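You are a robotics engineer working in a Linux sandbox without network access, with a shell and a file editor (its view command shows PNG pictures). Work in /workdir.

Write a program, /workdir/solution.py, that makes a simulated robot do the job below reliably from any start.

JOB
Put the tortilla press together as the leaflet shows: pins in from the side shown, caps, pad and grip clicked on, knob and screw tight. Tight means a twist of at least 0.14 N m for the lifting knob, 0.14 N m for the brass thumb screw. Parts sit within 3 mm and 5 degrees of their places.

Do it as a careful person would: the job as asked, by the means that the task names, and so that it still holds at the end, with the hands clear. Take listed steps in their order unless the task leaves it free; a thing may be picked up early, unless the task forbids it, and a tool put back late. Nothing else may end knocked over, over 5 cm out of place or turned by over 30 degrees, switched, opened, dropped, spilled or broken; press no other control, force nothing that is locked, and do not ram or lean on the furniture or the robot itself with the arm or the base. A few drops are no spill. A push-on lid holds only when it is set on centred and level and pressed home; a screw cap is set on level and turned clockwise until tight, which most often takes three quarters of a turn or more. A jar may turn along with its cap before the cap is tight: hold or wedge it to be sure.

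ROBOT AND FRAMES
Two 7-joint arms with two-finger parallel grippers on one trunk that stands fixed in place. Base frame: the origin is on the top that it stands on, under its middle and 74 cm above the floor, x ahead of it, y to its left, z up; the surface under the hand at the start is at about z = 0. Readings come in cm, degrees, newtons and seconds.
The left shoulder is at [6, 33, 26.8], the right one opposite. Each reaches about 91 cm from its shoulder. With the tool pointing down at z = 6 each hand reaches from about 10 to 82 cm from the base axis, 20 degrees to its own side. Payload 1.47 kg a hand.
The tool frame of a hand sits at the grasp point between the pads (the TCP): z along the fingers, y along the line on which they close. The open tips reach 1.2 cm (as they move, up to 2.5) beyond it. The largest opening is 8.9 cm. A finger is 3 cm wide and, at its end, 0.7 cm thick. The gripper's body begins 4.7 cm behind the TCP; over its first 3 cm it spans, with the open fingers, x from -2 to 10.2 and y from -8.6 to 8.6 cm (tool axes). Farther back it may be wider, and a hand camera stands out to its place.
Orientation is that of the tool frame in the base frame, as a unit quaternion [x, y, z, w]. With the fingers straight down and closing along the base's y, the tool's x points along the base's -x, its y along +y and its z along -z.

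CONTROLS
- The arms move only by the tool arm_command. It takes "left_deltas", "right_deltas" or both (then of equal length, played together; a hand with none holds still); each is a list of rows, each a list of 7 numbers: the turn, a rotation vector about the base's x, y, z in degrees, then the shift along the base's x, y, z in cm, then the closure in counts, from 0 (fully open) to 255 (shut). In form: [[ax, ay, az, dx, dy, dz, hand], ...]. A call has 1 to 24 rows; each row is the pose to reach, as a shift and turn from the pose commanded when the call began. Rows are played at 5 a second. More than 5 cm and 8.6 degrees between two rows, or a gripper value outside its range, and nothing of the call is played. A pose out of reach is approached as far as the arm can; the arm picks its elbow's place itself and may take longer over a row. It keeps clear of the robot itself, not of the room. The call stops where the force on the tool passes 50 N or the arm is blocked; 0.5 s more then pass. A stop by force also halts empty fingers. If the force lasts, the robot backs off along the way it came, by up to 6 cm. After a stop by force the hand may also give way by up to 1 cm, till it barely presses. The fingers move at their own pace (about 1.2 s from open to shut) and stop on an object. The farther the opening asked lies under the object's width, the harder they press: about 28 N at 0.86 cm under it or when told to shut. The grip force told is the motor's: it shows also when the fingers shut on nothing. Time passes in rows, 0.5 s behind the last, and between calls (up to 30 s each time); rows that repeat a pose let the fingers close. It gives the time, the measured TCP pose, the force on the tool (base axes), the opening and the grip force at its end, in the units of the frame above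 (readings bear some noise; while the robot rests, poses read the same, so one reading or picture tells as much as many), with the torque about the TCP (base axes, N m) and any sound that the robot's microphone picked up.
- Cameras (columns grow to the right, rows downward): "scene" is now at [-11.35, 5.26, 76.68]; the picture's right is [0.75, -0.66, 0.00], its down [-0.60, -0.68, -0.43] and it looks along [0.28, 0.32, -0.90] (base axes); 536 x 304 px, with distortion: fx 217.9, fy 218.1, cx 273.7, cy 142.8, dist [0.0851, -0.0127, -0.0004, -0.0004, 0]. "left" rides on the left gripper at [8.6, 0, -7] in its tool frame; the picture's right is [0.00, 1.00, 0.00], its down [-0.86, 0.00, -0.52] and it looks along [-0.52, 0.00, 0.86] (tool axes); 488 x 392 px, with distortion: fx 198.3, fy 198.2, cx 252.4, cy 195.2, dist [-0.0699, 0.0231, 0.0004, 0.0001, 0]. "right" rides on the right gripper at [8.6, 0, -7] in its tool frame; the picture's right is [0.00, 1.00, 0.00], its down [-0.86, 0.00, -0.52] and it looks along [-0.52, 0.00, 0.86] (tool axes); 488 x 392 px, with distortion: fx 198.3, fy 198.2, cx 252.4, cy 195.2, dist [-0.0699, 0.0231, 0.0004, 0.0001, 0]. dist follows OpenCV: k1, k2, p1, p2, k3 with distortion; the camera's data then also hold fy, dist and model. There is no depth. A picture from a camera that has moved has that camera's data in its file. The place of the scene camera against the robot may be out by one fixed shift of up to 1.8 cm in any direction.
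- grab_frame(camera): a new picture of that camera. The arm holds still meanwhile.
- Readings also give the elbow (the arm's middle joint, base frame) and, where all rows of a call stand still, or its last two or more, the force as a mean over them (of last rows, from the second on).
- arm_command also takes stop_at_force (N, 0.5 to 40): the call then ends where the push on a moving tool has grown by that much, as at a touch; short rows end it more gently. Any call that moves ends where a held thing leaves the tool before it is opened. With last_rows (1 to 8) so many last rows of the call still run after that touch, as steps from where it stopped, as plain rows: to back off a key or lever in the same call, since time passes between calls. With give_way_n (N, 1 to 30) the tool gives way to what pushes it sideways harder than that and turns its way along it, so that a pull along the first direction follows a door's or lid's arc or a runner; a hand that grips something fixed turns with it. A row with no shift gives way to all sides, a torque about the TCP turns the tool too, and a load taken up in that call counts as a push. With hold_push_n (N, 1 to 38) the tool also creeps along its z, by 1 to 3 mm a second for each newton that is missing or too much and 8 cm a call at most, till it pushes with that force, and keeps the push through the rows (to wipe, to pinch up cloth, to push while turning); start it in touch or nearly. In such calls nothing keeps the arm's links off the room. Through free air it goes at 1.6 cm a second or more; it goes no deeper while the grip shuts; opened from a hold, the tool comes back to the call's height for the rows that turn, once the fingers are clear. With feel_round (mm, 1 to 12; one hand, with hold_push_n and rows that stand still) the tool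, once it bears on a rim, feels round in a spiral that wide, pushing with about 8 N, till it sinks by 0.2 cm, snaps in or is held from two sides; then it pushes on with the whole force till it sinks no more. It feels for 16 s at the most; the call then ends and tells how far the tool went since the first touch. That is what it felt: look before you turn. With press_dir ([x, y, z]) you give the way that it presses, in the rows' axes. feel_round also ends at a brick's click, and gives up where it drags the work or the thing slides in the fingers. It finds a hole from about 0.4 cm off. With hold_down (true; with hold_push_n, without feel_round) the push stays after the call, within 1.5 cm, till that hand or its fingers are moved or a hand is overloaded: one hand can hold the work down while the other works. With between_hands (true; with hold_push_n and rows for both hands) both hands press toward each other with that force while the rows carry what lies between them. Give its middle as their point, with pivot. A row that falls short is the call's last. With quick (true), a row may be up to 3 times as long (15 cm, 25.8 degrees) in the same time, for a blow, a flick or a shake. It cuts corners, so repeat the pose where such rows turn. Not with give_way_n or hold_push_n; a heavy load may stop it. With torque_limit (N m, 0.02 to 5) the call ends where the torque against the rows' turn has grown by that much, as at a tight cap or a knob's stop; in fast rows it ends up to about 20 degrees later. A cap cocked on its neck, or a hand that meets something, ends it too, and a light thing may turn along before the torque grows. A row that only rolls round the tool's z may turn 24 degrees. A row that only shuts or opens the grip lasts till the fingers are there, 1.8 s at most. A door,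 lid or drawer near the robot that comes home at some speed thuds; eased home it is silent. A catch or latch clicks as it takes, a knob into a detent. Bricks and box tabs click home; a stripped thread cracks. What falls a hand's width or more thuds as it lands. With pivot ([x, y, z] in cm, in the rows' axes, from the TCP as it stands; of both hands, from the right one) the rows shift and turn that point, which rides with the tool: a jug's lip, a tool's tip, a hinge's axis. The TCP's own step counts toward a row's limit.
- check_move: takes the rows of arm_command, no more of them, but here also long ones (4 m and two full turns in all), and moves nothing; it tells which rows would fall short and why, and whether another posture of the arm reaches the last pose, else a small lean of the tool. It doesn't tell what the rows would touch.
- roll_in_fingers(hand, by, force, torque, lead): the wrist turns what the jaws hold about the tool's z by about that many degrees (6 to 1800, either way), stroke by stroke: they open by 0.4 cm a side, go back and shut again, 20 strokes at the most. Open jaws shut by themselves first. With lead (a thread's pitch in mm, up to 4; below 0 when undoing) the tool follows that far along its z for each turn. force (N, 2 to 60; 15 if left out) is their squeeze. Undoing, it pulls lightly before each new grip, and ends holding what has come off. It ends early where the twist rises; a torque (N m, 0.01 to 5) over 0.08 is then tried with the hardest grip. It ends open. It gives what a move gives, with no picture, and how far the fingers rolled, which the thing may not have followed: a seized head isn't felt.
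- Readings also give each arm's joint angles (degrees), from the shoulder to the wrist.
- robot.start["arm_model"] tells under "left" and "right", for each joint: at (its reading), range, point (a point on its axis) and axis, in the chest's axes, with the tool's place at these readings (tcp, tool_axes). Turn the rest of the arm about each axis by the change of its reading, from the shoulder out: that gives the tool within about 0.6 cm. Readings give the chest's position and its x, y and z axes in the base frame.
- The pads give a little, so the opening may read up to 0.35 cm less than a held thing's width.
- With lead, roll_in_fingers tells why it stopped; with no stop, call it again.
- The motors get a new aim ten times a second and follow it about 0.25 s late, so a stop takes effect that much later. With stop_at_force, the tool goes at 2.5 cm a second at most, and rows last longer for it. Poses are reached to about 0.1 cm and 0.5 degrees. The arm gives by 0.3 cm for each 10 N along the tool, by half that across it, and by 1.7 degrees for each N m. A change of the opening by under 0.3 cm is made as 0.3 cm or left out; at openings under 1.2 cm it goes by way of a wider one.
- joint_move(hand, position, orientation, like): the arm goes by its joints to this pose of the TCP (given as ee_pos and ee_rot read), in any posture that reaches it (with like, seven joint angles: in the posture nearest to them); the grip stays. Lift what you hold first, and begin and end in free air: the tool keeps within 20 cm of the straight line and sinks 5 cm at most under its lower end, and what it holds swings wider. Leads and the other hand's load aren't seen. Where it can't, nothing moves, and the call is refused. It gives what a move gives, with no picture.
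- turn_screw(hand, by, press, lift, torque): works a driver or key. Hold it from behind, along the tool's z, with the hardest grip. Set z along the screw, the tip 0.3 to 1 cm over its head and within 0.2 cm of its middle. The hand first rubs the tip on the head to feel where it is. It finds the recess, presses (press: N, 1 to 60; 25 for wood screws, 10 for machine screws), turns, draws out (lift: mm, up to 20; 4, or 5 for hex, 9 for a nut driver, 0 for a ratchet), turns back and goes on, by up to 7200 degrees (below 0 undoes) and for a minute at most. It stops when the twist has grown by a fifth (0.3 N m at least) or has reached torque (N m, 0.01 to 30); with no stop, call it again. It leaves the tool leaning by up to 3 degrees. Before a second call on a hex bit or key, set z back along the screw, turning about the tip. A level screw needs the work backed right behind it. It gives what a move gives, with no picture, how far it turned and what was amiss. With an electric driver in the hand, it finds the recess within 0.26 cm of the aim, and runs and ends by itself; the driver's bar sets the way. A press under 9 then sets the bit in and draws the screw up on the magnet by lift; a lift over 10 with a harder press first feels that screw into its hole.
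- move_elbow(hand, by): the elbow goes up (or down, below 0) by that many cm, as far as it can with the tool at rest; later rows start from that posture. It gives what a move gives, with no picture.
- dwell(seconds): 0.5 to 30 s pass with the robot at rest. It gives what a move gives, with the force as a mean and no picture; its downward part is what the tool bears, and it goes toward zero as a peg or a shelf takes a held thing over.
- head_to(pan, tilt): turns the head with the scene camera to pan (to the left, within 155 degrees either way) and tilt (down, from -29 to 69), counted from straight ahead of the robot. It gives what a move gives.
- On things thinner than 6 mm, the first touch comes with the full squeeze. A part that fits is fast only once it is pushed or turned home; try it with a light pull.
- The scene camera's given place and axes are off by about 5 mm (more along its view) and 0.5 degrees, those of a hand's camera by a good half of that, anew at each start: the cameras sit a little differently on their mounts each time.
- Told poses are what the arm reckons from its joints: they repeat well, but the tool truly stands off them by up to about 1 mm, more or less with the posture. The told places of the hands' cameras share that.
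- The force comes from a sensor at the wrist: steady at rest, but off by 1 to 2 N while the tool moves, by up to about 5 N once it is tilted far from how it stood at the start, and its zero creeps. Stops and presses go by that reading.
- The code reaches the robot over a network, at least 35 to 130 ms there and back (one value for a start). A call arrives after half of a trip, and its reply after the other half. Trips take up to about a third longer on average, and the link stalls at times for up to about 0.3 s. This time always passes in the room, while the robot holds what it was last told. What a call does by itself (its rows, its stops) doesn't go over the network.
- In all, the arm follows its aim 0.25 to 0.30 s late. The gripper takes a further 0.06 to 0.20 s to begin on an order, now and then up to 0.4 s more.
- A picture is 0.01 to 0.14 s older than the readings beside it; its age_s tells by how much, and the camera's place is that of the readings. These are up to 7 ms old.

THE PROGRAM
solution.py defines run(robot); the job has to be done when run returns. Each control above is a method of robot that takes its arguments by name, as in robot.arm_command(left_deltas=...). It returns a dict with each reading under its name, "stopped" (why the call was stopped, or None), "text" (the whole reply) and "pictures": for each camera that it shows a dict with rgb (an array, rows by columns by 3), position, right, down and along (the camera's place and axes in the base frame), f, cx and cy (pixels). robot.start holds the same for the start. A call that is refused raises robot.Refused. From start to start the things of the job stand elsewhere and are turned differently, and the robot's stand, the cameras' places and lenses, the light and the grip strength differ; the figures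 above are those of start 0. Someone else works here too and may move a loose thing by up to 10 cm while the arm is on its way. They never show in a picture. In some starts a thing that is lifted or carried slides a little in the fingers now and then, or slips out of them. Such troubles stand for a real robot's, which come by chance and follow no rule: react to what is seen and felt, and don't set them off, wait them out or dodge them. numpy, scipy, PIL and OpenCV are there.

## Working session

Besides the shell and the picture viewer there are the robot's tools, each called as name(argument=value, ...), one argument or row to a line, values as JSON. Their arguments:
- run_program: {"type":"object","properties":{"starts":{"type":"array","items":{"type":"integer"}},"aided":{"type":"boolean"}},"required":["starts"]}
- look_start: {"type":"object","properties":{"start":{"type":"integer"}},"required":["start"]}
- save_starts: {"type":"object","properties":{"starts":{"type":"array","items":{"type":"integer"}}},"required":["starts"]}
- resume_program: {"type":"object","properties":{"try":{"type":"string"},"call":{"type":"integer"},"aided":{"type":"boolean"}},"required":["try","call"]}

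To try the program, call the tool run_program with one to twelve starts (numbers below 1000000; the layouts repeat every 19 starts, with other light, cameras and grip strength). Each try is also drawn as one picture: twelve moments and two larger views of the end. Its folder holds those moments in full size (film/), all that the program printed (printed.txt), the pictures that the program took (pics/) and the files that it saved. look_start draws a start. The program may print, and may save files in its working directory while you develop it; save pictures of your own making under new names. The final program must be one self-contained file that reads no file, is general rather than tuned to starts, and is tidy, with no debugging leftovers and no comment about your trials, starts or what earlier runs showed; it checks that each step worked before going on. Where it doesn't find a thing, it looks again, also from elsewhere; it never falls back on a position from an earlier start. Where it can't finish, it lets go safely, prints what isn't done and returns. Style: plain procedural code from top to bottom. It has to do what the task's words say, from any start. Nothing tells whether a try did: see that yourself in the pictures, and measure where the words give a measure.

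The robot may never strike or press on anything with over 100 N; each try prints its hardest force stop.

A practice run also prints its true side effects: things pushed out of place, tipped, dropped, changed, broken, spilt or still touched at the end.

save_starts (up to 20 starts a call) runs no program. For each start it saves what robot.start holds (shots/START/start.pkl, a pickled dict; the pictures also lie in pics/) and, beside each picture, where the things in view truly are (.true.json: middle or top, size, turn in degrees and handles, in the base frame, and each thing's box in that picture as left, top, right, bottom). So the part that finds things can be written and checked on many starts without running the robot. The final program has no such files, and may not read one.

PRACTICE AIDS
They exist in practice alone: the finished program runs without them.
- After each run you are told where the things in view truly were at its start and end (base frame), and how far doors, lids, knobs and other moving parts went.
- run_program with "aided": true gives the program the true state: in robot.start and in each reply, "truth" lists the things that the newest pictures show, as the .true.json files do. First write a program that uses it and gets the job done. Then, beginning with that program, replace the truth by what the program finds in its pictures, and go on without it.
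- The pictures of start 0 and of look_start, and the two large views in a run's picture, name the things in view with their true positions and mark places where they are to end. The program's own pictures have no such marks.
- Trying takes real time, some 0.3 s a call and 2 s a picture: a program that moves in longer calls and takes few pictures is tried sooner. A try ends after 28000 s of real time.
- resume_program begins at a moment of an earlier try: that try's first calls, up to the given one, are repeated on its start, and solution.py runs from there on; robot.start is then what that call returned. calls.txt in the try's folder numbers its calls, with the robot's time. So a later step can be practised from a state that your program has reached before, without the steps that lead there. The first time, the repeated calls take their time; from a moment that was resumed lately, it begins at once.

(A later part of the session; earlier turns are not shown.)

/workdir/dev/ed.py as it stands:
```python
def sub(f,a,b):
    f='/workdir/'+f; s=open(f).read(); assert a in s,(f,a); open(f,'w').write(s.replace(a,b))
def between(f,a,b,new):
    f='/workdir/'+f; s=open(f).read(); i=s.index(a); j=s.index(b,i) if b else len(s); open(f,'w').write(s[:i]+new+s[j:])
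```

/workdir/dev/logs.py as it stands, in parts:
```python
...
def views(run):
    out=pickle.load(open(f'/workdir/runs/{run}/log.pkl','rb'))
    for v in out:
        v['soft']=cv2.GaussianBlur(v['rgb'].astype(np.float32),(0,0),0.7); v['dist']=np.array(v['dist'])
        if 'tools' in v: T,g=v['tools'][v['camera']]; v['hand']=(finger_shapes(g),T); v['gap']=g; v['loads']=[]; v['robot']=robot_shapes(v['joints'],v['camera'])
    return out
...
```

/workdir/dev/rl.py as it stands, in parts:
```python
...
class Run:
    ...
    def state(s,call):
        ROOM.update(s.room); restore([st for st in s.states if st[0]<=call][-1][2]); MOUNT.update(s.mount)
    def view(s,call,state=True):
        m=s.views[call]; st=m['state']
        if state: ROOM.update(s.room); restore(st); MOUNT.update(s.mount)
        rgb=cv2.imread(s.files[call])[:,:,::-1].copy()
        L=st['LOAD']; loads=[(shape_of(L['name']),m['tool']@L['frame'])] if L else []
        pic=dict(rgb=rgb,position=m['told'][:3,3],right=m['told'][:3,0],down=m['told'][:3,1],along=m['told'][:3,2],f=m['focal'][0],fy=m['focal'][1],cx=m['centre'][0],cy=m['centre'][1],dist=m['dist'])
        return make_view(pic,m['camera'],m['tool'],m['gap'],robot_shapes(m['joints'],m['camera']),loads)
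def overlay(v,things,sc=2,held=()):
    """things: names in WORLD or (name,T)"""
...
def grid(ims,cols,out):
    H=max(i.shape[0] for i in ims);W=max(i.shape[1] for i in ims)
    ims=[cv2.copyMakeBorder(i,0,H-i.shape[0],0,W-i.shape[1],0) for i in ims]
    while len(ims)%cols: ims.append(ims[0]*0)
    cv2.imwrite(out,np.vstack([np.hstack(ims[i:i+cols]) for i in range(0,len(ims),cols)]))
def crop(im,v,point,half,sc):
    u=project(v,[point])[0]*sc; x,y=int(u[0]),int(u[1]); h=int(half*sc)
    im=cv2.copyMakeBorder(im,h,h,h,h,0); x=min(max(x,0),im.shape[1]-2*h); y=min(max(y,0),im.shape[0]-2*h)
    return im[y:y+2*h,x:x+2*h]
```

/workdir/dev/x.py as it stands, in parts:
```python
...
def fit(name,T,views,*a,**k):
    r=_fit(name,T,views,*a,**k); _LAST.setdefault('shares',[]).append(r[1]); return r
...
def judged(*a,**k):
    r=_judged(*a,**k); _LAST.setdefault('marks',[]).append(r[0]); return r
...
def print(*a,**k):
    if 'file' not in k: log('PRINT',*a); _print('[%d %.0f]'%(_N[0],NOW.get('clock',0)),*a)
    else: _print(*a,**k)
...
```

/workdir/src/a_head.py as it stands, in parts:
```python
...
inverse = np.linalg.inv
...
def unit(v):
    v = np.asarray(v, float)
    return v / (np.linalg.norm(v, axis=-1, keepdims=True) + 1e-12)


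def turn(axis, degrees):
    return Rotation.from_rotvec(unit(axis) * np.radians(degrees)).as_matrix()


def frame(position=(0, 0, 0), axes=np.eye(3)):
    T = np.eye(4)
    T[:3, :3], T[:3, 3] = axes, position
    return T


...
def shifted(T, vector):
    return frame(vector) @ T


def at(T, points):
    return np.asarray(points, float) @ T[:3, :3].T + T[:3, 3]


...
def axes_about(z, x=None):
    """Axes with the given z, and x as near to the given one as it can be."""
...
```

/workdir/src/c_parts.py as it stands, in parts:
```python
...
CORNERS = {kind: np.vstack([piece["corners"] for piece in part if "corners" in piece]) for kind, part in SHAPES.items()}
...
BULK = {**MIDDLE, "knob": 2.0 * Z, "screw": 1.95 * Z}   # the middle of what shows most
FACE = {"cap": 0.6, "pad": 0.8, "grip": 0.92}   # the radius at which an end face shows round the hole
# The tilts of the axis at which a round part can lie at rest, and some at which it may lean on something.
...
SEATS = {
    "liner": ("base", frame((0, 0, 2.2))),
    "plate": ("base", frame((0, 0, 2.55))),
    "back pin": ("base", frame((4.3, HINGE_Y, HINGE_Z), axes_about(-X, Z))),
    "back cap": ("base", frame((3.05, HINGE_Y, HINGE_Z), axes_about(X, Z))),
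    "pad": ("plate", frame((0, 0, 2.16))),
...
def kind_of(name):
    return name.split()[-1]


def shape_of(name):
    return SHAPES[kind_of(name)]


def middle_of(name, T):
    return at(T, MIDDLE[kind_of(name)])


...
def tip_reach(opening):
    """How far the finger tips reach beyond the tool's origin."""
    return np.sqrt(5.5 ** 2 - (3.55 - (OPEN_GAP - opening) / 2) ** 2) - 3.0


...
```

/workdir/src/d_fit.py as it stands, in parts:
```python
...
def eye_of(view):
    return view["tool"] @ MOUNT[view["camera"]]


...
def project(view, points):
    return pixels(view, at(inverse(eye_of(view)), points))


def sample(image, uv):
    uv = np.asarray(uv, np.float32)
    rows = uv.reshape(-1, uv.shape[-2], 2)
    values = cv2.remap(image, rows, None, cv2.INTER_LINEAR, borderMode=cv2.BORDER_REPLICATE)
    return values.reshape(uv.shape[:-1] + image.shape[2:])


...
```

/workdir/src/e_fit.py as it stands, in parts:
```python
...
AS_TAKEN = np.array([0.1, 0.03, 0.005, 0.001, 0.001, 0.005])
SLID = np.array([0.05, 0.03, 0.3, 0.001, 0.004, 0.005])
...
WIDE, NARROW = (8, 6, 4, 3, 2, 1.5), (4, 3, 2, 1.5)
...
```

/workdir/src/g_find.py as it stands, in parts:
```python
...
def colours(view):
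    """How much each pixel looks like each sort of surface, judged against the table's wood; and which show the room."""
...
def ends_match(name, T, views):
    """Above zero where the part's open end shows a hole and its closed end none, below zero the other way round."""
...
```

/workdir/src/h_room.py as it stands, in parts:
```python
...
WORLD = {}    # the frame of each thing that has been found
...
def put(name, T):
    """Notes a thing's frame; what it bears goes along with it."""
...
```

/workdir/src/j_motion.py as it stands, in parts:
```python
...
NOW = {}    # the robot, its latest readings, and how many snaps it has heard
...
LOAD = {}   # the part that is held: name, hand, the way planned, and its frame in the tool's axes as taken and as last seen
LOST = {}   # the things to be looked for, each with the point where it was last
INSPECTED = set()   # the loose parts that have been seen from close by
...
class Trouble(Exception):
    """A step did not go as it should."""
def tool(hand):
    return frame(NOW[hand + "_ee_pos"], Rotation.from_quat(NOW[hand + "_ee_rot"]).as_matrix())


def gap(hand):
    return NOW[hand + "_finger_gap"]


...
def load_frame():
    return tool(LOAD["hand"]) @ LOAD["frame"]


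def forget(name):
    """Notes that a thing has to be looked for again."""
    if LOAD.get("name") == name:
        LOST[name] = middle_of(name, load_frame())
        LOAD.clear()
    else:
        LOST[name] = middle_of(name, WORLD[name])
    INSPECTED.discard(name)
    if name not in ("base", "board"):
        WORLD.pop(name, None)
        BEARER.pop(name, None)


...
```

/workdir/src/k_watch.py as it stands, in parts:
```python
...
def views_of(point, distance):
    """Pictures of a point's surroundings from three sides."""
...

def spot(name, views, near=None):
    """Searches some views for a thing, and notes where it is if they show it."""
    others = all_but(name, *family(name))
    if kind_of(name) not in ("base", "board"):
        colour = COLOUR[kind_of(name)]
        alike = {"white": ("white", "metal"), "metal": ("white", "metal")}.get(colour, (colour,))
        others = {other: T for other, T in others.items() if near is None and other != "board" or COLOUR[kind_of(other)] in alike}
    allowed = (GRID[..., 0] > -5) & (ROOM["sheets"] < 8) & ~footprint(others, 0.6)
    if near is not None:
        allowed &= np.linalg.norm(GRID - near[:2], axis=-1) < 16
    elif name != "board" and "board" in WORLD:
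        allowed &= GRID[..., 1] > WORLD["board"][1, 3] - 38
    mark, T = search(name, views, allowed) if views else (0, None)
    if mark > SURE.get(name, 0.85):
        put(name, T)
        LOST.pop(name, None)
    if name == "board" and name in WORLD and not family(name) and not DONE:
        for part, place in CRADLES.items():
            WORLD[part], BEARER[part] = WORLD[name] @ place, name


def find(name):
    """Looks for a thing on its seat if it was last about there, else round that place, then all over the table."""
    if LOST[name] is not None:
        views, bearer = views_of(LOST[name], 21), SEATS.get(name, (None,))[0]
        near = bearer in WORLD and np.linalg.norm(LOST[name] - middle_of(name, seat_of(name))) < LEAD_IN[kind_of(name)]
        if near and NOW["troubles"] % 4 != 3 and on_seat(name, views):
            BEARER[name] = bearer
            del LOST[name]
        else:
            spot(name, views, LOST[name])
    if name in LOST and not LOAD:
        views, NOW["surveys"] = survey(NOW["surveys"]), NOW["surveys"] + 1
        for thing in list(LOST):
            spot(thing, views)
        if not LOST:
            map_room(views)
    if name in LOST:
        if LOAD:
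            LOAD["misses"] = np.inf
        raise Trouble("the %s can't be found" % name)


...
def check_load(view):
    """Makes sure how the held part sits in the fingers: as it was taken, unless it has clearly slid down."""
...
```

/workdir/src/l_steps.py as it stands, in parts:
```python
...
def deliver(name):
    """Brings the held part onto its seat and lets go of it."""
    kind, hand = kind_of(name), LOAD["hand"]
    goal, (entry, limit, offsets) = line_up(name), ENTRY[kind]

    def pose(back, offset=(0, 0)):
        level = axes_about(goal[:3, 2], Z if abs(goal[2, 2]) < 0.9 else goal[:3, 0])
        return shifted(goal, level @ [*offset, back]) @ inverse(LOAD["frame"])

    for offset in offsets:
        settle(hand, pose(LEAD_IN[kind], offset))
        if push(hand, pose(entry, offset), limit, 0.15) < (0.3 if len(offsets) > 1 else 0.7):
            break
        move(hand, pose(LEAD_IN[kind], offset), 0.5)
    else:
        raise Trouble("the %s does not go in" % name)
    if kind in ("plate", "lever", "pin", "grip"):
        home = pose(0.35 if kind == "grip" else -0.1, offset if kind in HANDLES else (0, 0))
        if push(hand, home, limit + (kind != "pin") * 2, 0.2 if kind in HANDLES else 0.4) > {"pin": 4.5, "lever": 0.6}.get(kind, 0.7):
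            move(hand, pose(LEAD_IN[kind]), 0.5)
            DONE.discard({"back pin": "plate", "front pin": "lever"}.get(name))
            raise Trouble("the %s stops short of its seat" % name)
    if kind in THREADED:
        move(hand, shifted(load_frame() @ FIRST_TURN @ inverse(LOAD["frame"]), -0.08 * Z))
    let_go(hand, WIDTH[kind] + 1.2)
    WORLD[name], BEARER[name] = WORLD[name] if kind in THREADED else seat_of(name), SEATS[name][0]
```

```bash
cd /workdir && cat > /tmp/a.py <<'EOF'
exec(open('/workdir/dev/rl.py').read())
R=Run('038_start33'); ims=[]
print([c for c in R.views if 405<c<445])
for c in (410,412,416,418,420,422,424,426,428,430,440,442):
    v=R.view(c); 
    p=middle_of('grip',load_frame()) if LOAD else np.array([36,35.7,1.9])
    ims.append(crop(overlay(v,[],3),v,p,75,3))
grid(ims,4,'/workdir/v/a.png')
R.state(426); T=WORLD['grip']; F=T@frame(Z*7.8,turn(X,180))
for c in (416,418,420,422,424,426,428,430):
    v=R.view(c,False); print(c,ends_match('grip',T,[v]),ends_match('grip',F,[v]),judged('grip',T,[v],reaches=NARROW)[0],judged('grip',F,[v],reaches=NARROW)[0])
EOF
python3 /tmp/a.py
```

```text
[410, 412, 416, 418, 420, 422, 424, 426, 428, 430, 440, 442]
416 1.0 -1.0 1.8503365707097563 1.5161443066596985
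418 -0.3179028474112194 0.3179028474137186 1.7579245785775892 1.5369205422334737
420 -0.22828669183314246 0.2282866918304581 1.5729767493819409 1.5704492900043132
422 -0.1059260567741635 0.10592605677398387 1.5572910219083993 1.5971946805115513
424 0.0 0.0 1.7104497829323295 1.5478946500354342
426 0.0 0.0 1.3791091807780822 1.514779216008829
428 -0.1113248530076626 0.11132485300756 1.7542986572003787 1.597607469945687
430 0.26024724199812876 -0.2602472419981593 1.6325351257745577 1.7487680931949323
```

View /workdir/v/a.png

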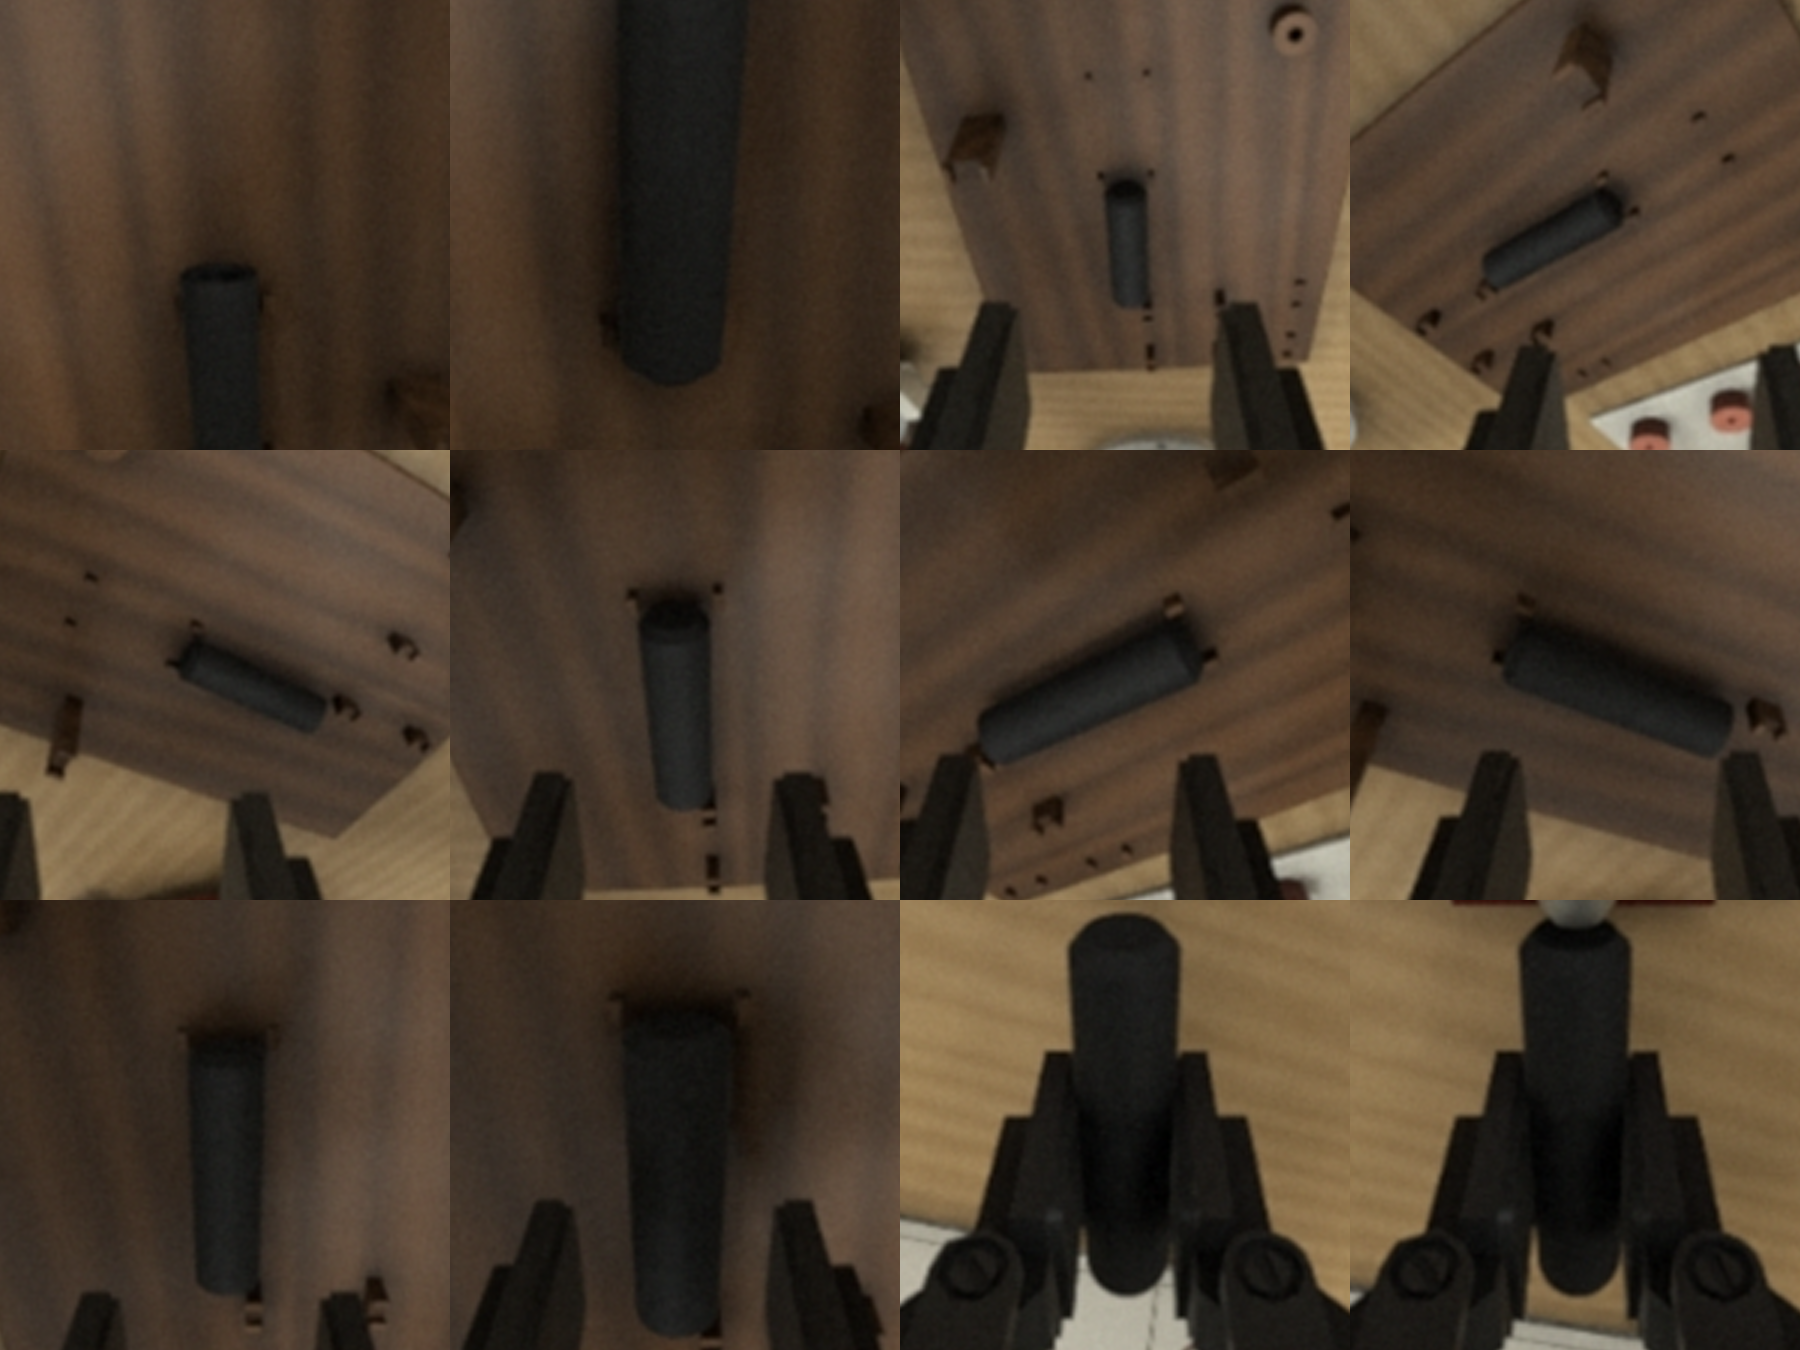

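```bash
cd /workdir && cat > dev/t_flip.py <<'EOF'
exec(open('/workdir/dev/rl.py').read())
ims=[]
for r in sorted(glob.glob('/workdir/runs/03[68]_*')):
    R=Run(os.path.basename(r))
    for name in ('grip',):
        cs=[c for c,v in R.views.items() if v['state']['LOAD'] and v['state']['LOAD']['name']==name]
        for c in cs[:1]+cs[6:7]:
            v=R.view(c); hand=LOAD['hand']
            down = unit(-tool(hand)[2, :3] * [1, 0, 1])
            pivot = frame(Z * (tip_reach(gap(hand)) - 0.7), np.column_stack([np.cross(Y, down), Y, down]))
            sq = np.diag([1, min(1, gap(hand) / 2.12) if name == "grip" else 1, 1, 1])
            out=[]
            for F in (np.eye(4),frame(Z*7.8,turn(X,180))):
                T=LOAD['taken']@F
                fits=[fit(shape_of(name), shifted(sq @ T, down * drop+X*dx), [v], SLID if drop else AS_TAKEN, pivot, NARROW, held=True) for drop in (0,.3,.6,.9,1.2) for dx in (0,)]
                fr=[fit(shape_of(name), shifted(sq @ T, down * drop+X*dx), [v], np.array([.3,.03,.15,.001,.03,.005]), pivot, NARROW, held=True) for drop in (0,.4,.8) for dx in (0,.3,-.3)]
                out+=[max(f[1] for f in fits),max(f[1] for f in fr),ends_match(name,tool(hand)@T,[v])]
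            print(r[-11:],c,'mouth x %.1f'%LOAD['taken'][0,3],np.array(out))
            ims.append(crop(overlay(v,[],2),v,at(load_frame(),[0,0,1.5]) if LOAD['taken'][0,3]>0 else at(load_frame(),[0,0,6.3]),55,2))
grid(ims,8,'/workdir/v/a.png')
EOF
python3 dev/t_flip.py
```

```text
036_start13 489 mouth x 4.0 [ 0.8   0.82  1.    0.71  0.77 -1.  ]
036_start14 350 mouth x 3.9 [ 0.83  0.87  1.    0.75  0.78 -1.  ]
036_start19 373 mouth x 3.7 [ 0.89  0.91  1.    0.88  0.88 -1.  ]
036_start21 570 mouth x 3.7 [ 0.88  0.87  1.    0.84  0.86 -1.  ]
036_start24 355 mouth x 4.0 [ 0.85  0.86  1.    0.73  0.77 -1.  ]
036_start25 434 mouth x 3.7 [ 0.83  0.82  1.    0.78  0.82 -1.  ]
036_start26 402 mouth x 3.7 [ 0.84  0.84  1.    0.83  0.85 -1.  ]
/036_start3 363 mouth x 3.9 [ 0.81  0.84  1.    0.73  0.79 -1.  ]
036_start30 453 mouth x 3.7 [ 0.71  0.83  1.    0.82  0.81 -1.  ]
/036_start8 504 mouth x 3.9 [ 0.92  0.9   1.    0.8   0.84 -1.  ]
038_start17 569 mouth x 3.6 [ 0.58  0.8   1.    0.72  0.78 -1.  ]
038_start20 377 mouth x 3.9 [ 0.74  0.83  1.    0.74  0.76 -1.  ]
038_start21 525 mouth x 3.6 [ 0.87  0.87  1.    0.88  0.89 -1.  ]
038_start23 500 mouth x 3.6 [ 0.85  0.86  1.    0.88  0.89 -1.  ]
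038_start29 458 mouth x 4.0 [ 0.88  0.86  1.    0.77  0.84 -1.  ]
038_start31 416 mouth x 3.7 [ 0.8   0.79  1.    0.8   0.8  -1.  ]
038_start33 440 mouth x 4.0 [ 0.62  0.66  1.    0.71  0.83 -1.  ]
038_start33 551 mouth x 4.0 [ 0.66  0.71  1.    0.89  0.91 -1.  ]
038_start36 439 mouth x 3.9 [ 0.89  0.87  1.    0.72  0.79 -1.  ]
038_start38 382 mouth x 3.7 [ 0.86  0.88  1.    0.83  0.84 -1.  ]
038_start43 388 mouth x 4.0 [ 0.82  0.83  1.    0.71  0.74 -1.  ]
038_start44 416 mouth x 3.6 [ 0.89  0.88  1.    0.84  0.84 -1.  ]
038_start49 549 mouth x 3.6 [ 0.85  0.89  1.    0.84  0.86 -1.  ]
```

View /workdir/v/a.png

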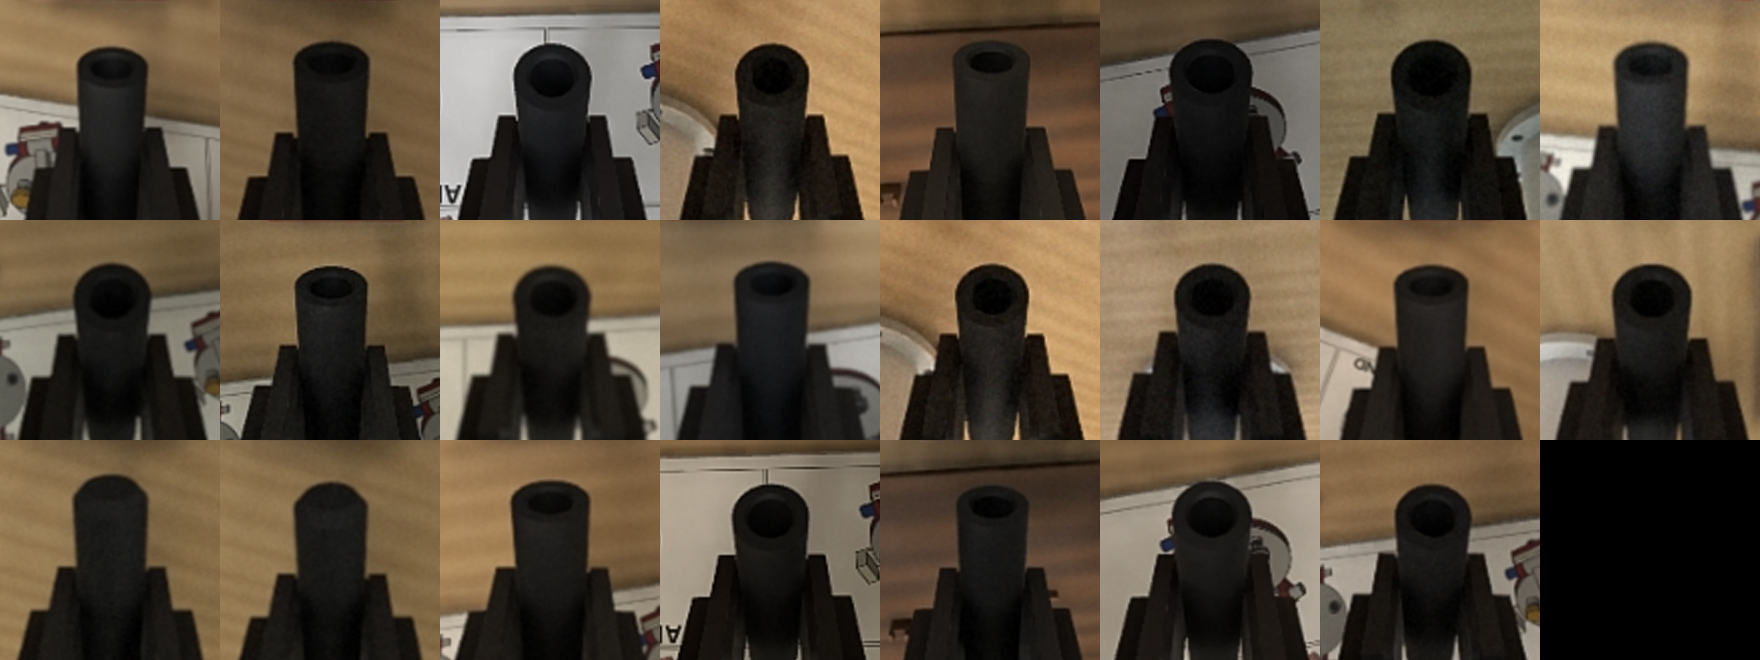

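```bash
cd /workdir && cat > dev/t_flip2.py <<'EOF'
exec(open('/workdir/dev/rl.py').read())
def raw(name,T,view,outward):
    kind=kind_of(name)
    eye, centre = eye_of(view)[:3, 3], at(T, Z * CORNERS[kind][:, 2].max() * (outward > 0))
    facing, (up, across, _) = unit(eye - centre) @ T[:3, 2] * outward, axes_about(T[:3, 2], eye - centre).T
    spots = np.array([centre + up * rise + across * side for rise in (-0.12, 0, 0.12) for side in (-FACE[kind], FACE[kind], -0.1, 0.1)])
    uv = project(view, spots)
    light = sample(colours(view)["light"], uv[None]).reshape(3, 4)
    g=sample(view['soft'][...,1].copy(),uv[None]).reshape(3,4)
    return facing,(light[:, :2].min(axis=1) - light[:, 2:].mean(axis=1)).max(),g[1,:2].mean(),g[1,2:].mean()
for r in sorted(glob.glob('/workdir/runs/03[268]_*')):
    R=Run(os.path.basename(r))
    for name in ('grip','back cap','front cap'):
        cs=[c for c,v in R.views.items() if v['state']['LOAD'] and v['state']['LOAD']['name']==name]
        s=''
        for c in cs[:1]+cs[6:7]+cs[12:13]+cs[18:19]:
            v=R.view(c); s+=' | %d f%.2f c%.2f rim%.0f mid%.0f'%(c,*raw(name,load_frame(),v,-1))
        if name=='grip' and s: print(r[-11:],name,s)
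EOF
python3 dev/t_flip2.py
```

```text
/032_start1 grip  | 355 f0.46 c1.31 rim76 mid16
032_start10 grip  | 501 f0.47 c1.15 rim71 mid17
032_start12 grip  | 403 f0.73 c2.12 rim84 mid5
032_start15 grip  | 387 f0.44 c1.35 rim69 mid14
032_start16 grip  | 391 f0.48 c1.30 rim78 mid18
032_start18 grip  | 538 f0.70 c1.78 rim124 mid13
/032_start2 grip  | 389 f0.73 c2.05 rim55 mid1
036_start13 grip  | 489 f0.48 c0.87 rim74 mid20
036_start14 grip  | 350 f0.46 c1.55 rim58 mid8
036_start19 grip  | 373 f0.72 c1.31 rim114 mid14
036_start21 grip  | 570 f0.72 c2.21 rim77 mid3
036_start24 grip  | 355 f0.45 c1.18 rim40 mid9
036_start25 grip  | 434 f0.69 c1.18 rim36 mid7
036_start26 grip  | 402 f0.74 c2.09 rim67 mid2
/036_start3 grip  | 363 f0.49 c1.50 rim107 mid22
036_start30 grip  | 453 f0.74 c1.68 rim60 mid6
/036_start8 grip  | 504 f0.46 c1.09 rim52 mid16
038_start17 grip  | 569 f0.71 c1.54 rim75 mid9
038_start20 grip  | 377 f0.46 c1.34 rim76 mid14
038_start21 grip  | 525 f0.72 c2.44 rim88 mid2
038_start23 grip  | 500 f0.72 c2.37 rim93 mid3
038_start29 grip  | 458 f0.45 c1.04 rim68 mid18
038_start31 grip  | 416 f0.70 c2.36 rim102 mid6
038_start33 grip  | 440 f0.47 c1.01 rim79 mid26 | 551 f0.45 c1.32 rim96 mid22 | 658 f0.47 c1.38 rim95 mid20 | 767 f0.47 c1.32 rim92 mid20
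038_start36 grip  | 439 f0.46 c1.22 rim56 mid12
038_start38 grip  | 382 f0.73 c1.84 rim85 mid8
038_start43 grip  | 388 f0.48 c1.36 rim36 mid5
038_start44 grip  | 416 f0.73 c1.27 rim89 mid11
038_start49 grip  | 549 f0.72 c1.32 rim59 mid9
```

```bash
cd /workdir && cat > dev/t_flip2.py <<'EOF'
exec(open('/workdir/dev/rl.py').read())
def raw(name,T,view,outward):
    kind=kind_of(name)
    eye, centre = at(inverse(T),eye_of(view)[:3, 3]), Z * CORNERS[kind][:, 2].max() * (outward > 0)
    facing, (up, across, _) = unit(eye - centre)[2] * outward, axes_about(Z, eye - centre).T
    spots = at(T,np.array([centre + up * rise + across * side for rise in (-0.12, 0, 0.12) for side in (-FACE[kind], FACE[kind], -0.1, 0.1)]))
    uv = project(view, spots)
    light = sample(colours(view)["light"], uv[None]).reshape(3, 4)
    g=sample(view['soft'][...,1].copy(),uv[None]).reshape(3,4)
    return facing,(light[:, :2].min(axis=1) - light[:, 2:].mean(axis=1)).max(),g[1,:2].min(),g[1,2:].mean()
for r in sorted(glob.glob('/workdir/runs/03[268]_*')):
    R=Run(os.path.basename(r)); s=''
    for name in ('grip','back cap','front cap'):
        cs=[c for c,v in R.views.items() if v['state']['LOAD'] and v['state']['LOAD']['name']==name]
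        for c in cs[:1]+(cs[6:7]+cs[12:13]+cs[18:19] if name=='grip' else []):
            v=R.view(c); NOW['troubles']=9
            try: check_load(v)
            except Trouble: pass
            sq = np.diag([1, min(1, v['gap'] / 2.12) if name == "grip" else 1, 1, 1])
            s+=' | %s f%.2f c%.2f %.0f/%.0f'%(name[0],*raw(name,v['tool']@sq@LOAD['frame'],v,-1))
    print(r[-11:],s)
R=Run('038_start33'); R.state(426); T=WORLD['grip']; F=shifted(T,[.3,0,0])@frame(Z*7.8,turn(X,180))
for c in (416,418,420,422,424,426,428,430):
    v=R.view(c,False); print(c,'as open f%.2f c%.2f %.0f/%.0f'%raw('grip',T,v,-1),'as closed f%.2f c%.2f %.0f/%.0f'%raw('grip',F,v,1))
EOF
python3 dev/t_flip2.py
```

```text
/032_start1  | g f0.46 c0.49 29/16 | b f0.53 c1.25 43/10 | f f0.53 c1.28 31/6
032_start10  | g f0.47 c0.32 22/17 | b f0.53 c1.14 37/11 | f f0.52 c1.10 23/8
032_start12  | g f0.74 c1.20 25/5 | b f0.56 c1.60 29/6 | f f0.56 c1.55 30/5
032_start13  | b f0.55 c1.22 32/8
032_start14 
032_start15  | g f0.44 c0.45 22/13 | b f0.53 c0.99 50/18 | f f0.54 c1.00 37/14
032_start16  | g f0.48 c0.39 26/18 | b f0.52 c1.22 47/13 | f f0.55 c1.37 37/7
032_start17  | b f0.52 c0.93 44/18
032_start18  | g f0.70 c0.74 31/13 | b f0.54 c-0.03 44/45 | f f0.52 c1.41 37/7
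/032_start2  | g f0.73 c0.92 12/1 | b f0.55 c1.44 24/3 | f f0.53 c1.25 22/4
/032_start3 
/032_start8  | b f0.53 c1.45 42/9
036_start13  | g f0.49 c0.12 22/20 | b f0.55 c1.38 34/6 | f f0.54 c1.23 29/7
036_start14  | g f0.46 c0.50 16/8 | b f0.54 c0.98 35/11 | f f0.54 c0.97 39/13
036_start17  | b f0.52 c1.01 46/18
036_start19  | g f0.72 c0.63 25/13 | b f0.54 c1.21 40/8 | f f0.54 c1.22 35/9
036_start21  | g f0.72 c1.08 19/4 | b f0.53 c1.51 43/10 | f f0.54 c1.62 36/7
036_start24  | g f0.45 c0.96 31/10 | b f0.52 c1.60 34/4 | f f0.52 c1.50 33/3
036_start25  | g f0.69 c0.54 16/7 | b f0.54 c1.18 31/8 | f f0.51 c1.34 26/3
036_start26  | g f0.74 c1.09 13/2 | b f0.56 c0.94 28/15 | f f0.56 c1.15 31/12
036_start29  | b f0.52 c1.36 34/8
/036_start3  | g f0.48 c0.36 32/22 | b f0.55 c1.15 46/14 | f f0.55 c1.27 32/7
036_start30  | g f0.74 c0.98 19/5 | b f0.56 c1.43 36/8 | f f0.55 c1.09 37/11
/036_start8  | g f0.47 c0.36 21/15 | b f0.53 c1.57 32/2 | f f0.54 c1.09 21/7
038_start17  | g f0.71 c0.87 26/9 | b f0.52 c0.93 40/15 | f f0.51 c0.78 41/20
038_start20  | g f0.46 c0.45 23/14 | b f0.54 c1.34 40/9 | f f0.53 c1.16 28/7
038_start21  | g f0.72 c1.11 17/2 | b f0.53 c1.43 39/9 | f f0.53 c1.37 32/12
038_start23  | g f0.72 c1.26 21/2 | b f0.53 c1.20 38/14 | f f0.53 c1.00 36/15
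038_start29  | g f0.45 c0.28 24/18 | b f0.53 c0.89 40/17 | f f0.56 c1.04 22/5
038_start31  | g f0.70 c1.06 22/5 | b f0.52 c1.75 39/4 | f f0.53 c1.50 35/9
038_start33  | g f0.47 c0.20 27/25 | g f0.45 c0.52 32/22 | g f0.47 c0.48 27/19 | g f0.47 c0.40 26/20 | b f0.55 c0.89 36/13 | f f0.55 c1.09 38/17
038_start36  | g f0.45 c0.51 23/12 | b f0.54 c1.34 34/7 | f f0.54 c1.37 32/5
038_start38  | g f0.73 c0.62 18/8 | b f0.55 c1.32 30/4 | f f0.54 c1.25 27/5
038_start43  | g f0.48 c1.05 22/4 | b f0.55 c1.63 34/3 | f f0.54 c1.54 25/2
038_start44  | g f0.73 c0.68 24/11 | b f0.52 c1.29 38/11 | f f0.55 c1.33 41/9
038_start49  | g f0.72 c0.88 19/8 | b f0.53 c1.55 35/6 | f f0.53 c1.26 34/8
416 as open f0.61 c0.52 24/13 as closed f0.61 c0.83 28/10
418 as open f0.39 c-0.07 14/18 as closed f0.38 c0.45 24/14
420 as open f0.34 c-0.15 14/18 as closed f0.33 c0.26 19/14
422 as open f0.56 c0.19 14/11 as closed f0.54 c0.83 26/9
424 as open f0.19 c-0.31 13/20 as closed f0.18 c-0.07 17/19
426 as open f0.12 c-0.44 10/20 as closed f0.11 c-0.06 17/19
428 as open f0.27 c-0.02 15/16 as closed f0.25 c0.07 15/14
430 as open f0.38 c0.22 17/13 as closed f0.36 c-0.15 9/12
```

```bash
cd /workdir && cat > /tmp/edit4.py <<'EOF'
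exec(open('/workdir/dev/ed.py').read())
sub('src/c_parts.py','FACE = {"cap": 0.6, "pad": 0.8, "grip": 0.92}   # the radius at which an end face shows round the hole',
'FACE = {"cap": 0.6, "pad": 0.8}   # the radius at which an end face shows round the hole\nEND_FOR_END = frame(Z * 7.8, turn(X, 180))   # the black grip looks much the same either way round')
sub('src/j_motion.py','''    if LOAD.get("name") == name:
        LOST[name] = middle_of(name, load_frame())
        LOAD.clear()
    else:
        LOST[name] = middle_of(name, WORLD[name])
''','''    if LOAD.get("name") == name:
        LOST[name] = load_frame()
        LOAD.clear()
    else:
        LOST[name] = WORLD[name]
''')
sub('src/j_motion.py','each with the point where it was last','each with its last frame')
sub('src/k_watch.py','def spot(name, views, near=None):\n    """Searches some views for a thing, and notes where it is if they show it."""',
'def spot(name, views, near=None):\n    """Searches some views for a lost thing, and notes where it is if they show it."""')
sub('src/k_watch.py','''        put(name, T)
        LOST.pop(name, None)
''','''        last = LOST.pop(name)
        put(name, T @ END_FOR_END if name == "grip" and T[:3, 2] @ last[:3, 2] < 0 else T)
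''')
sub('src/k_watch.py','''        views, bearer = views_of(LOST[name], 21), SEATS.get(name, (None,))[0]
        near = bearer in WORLD and np.linalg.norm(LOST[name] - middle_of''','''        point = middle_of(name, LOST[name])
        views, bearer = views_of(point, 21), SEATS.get(name, (None,))[0]
        near = bearer in WORLD and np.linalg.norm(point - middle_of''')
sub('src/k_watch.py','spot(name, views, LOST[name])','spot(name, views, point)')
sub('src/l_steps.py','''    else:
        raise Trouble("the %s does not go in" % name)''','''    else:
        if name == "grip" and LOAD["misses"] and not LOAD["cradled"]:
            LOAD.update({key: LOAD[key] @ END_FOR_END for key in ("taken", "frame", "lay")}, misses=np.inf)
        raise Trouble("the %s does not go in" % name)''')
EOF
python3 /tmp/edit4.py; grep -n "LOST" src/*.py; for s in 29 49 21 23 17; do echo == $s; grep -B1 "LOSE base" runs/038_start$s/log.txt | grep refit | sed -E 's/  +/ /g' | cut -c1-150; done
```

```text
src/j_motion.py:6:LOST = {}   # the things to be looked for, each with its last frame
src/j_motion.py:34:        LOST[name] = load_frame()
src/j_motion.py:37:        LOST[name] = WORLD[name]
src/k_watch.py:63:        last = LOST.pop(name)
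src/k_watch.py:72:    if LOST[name] is not None:
src/k_watch.py:73:        point = middle_of(name, LOST[name])
src/k_watch.py:78:            del LOST[name]
src/k_watch.py:81:    if name in LOST and not LOAD:
src/k_watch.py:83:        for thing in list(LOST):
src/k_watch.py:85:        if not LOST:
src/k_watch.py:87:    if name in LOST:
src/k_watch.py:98:    if name in LOST:
src/n_run.py:7:    elif LOST:
src/n_run.py:8:        find(next(iter(LOST)))
src/n_run.py:54:    LOST.update(dict.fromkeys(("base", "board", "liner", "plate", "pad", "knob", "screw")))
== 29
 255 589.1 refit base False share 0.53 col 0.77 [33.16 34.53 0. ] x-64.0 z[0. 0. 1.] ERR [ 0.06 -0.07 0.24] yaw 0.0 cpu 1.0
 319 854.5 refit base False share 0.53 col 0.53 [32.93 34.97 0. ] x-65.7 z[0. 0. 1.] ERR [-0.17 0.37 0.24] yaw -1.7 cpu 1.5
 329 879.8 refit base False share 0.46 col 0.62 [32.96 34.69 0. ] x-63.2 z[0. 0. 1.] ERR [-0.14 0.09 0.24] yaw 0.8 cpu 1.5
 339 904.3 refit base False share 0.48 col 0.64 [32.89 34.94 0. ] x-64.2 z[0. 0. 1.] ERR [-0.21 0.34 0.24] yaw -0.2 cpu 1.5
 491 1174.0 refit base False share 0.55 col 0.71 [33.03 34.59 0. ] x-63.7 z[0. 0. 1.] ERR [-0.07 -0.01 0.24] yaw 0.3 cpu 1.4
 526 1251.6 refit base False share 0.52 col 0.80 [33.04 34.67 0. ] x-64.7 z[0. 0. 1.] ERR [-0.06 0.07 0.24] yaw -0.7 cpu 1.5
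 536 1277.0 refit base False share 0.48 col 0.78 [33.1 34.63 0. ] x-64.7 z[0. 0. 1.] ERR [-0. 0.03 0.24] yaw -0.7 cpu 1.6
 546 1301.8 refit base False share 0.47 col 0.76 [33.07 34.66 0. ] x-64.7 z[0. 0. 1.] ERR [-0.03 0.06 0.24] yaw -0.7 cpu 1.6
 556 1327.1 refit base False share 0.47 col 0.77 [33.06 34.66 0. ] x-64.7 z[0. 0. 1.] ERR [-0.04 0.06 0.24] yaw -0.7 cpu 1.5
== 49
 333 897.6 refit base False share 0.56 col 0.54 [31.2 17.69 0. ] x-101.6 z[0. 0. 1.] ERR [-0. -0.01 0.24] yaw -0.6 cpu 1.3
 392 1015.6 refit base False share 0.55 col 0.54 [31.19 17.74 0. ] x-101.2 z[0. 0. 1.] ERR [-0.01 0.04 0.24] yaw -0.2
 475 1188.2 refit base False share 0.51 col 0.79 [31.21 17.69 0. ] x-100.8 z[0. 0. 1.] ERR [0.01 0.09 0.24] yaw 0.2 cpu 1.1
 492 1239.5 refit base False share 0.51 col 0.18 [31.2 18.04 0. ] x-103.2 z[0. 0. 1.] ERR [0. 0.44 0.24] yaw -2.2 cpu 1.2
 509 1290.7 refit base False share 0.49 col 0.17 [31.2 18.04 0. ] x-103.1 z[0. 0. 1.] ERR [-0. 0.44 0.24] yaw -2.1 cpu 1.2
 578 1432.0 refit base False share 0.49 col 0.76 [31.2 17.57 0. ] x-101.7 z[0. 0. 1.] ERR [-0. -0.03 0.24] yaw -0.7 cpu 1.6
 616 1522.4 refit base False share 0.43 col 0.50 [31.41 17.87 0. ] x-101.5 z[0. 0. 1.] ERR [0.21 0.27 0.24] yaw -0.5 cpu 1.6
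 653 1601.5 refit base False share 0.43 col 0.53 [31.31 17.87 0. ] x-101.5 z[0. 0. 1.] ERR [0.11 0.27 0.24] yaw -0.5 cpu 1.5
 692 1683.7 refit base False share 0.45 col 0.62 [31.38 17.73 0. ] x-101.4 z[0. 0. 1.] ERR [0.18 0.13 0.24] yaw -0.4 cpu 1.5
 729 1765.1 refit base False share 0.45 col 0.55 [31.38 17.81 0. ] x-101.5 z[0. 0. 1.] ERR [0.18 0.21 0.24] yaw -0.5 cpu 1.6
 764 1840.8 refit base False share 0.42 col 0.57 [31.31 17.84 0. ] x-101.5 z[0. 0. 1.] ERR [0.11 0.24 0.24] yaw -0.5 cpu 1.5
 801 1920.6 refit base False share 0.43 col 0.56 [31.35 17.8 0. ] x-101.4 z[0. 0. 1.] ERR [0.15 0.2 0.24] yaw -0.4 cpu 1.4
 836 1999.0 refit base False share 0.43 col 0.53 [31.41 17.83 0. ] x-101.5 z[0. 0. 1.] ERR [0.21 0.23 0.24] yaw -0.5 cpu 1.5
== 21
 79 163.3 refit base False share 0.45 col 0.40 [36.08 37.18 0. ] x117.5 z[0. 0. 1.] ERR [-0.12 -0.02 0.24] yaw -0.5
 120 243.8 refit base False share 0.48 col 0.56 [36.08 37.19 0. ] x117.5 z[0. 0. 1.] ERR [-0.12 -0.01 0.24] yaw -0.5
 347 926.4 refit base False share 0.53 col 0.70 [36.12 37.14 0. ] x117.4 z[0. 0. 1.] ERR [-0.08 -0.06 0.24] yaw -0.6 cpu 1.2
== 23
 72 138.1 refit base False share 0.37 col 0.33 [38.14 27.39 0. ] x80.1 z[0. 0. 1.] ERR [-0.06 -0.01 0.24] yaw 0.1
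 111 212.9 refit base False share 0.47 col 0.50 [38.17 27.38 0. ] x80.0 z[0. 0. 1.] ERR [-0.03 -0.02 0.24] yaw 0.0
 148 286.1 refit base False share 0.47 col 0.50 [38.16 27.35 0. ] x80.0 z[0. 0. 1.] ERR [-0.04 -0.05 0.24] yaw 0.0
== 17
 506 1212.7 refit base False share 0.49 col 0.55 [30.24 50.79 0. ] x-94.1 z[0. 0. 1.] ERR [-0.06 -0.11 0.24] yaw -0.1 cpu 1.2
```

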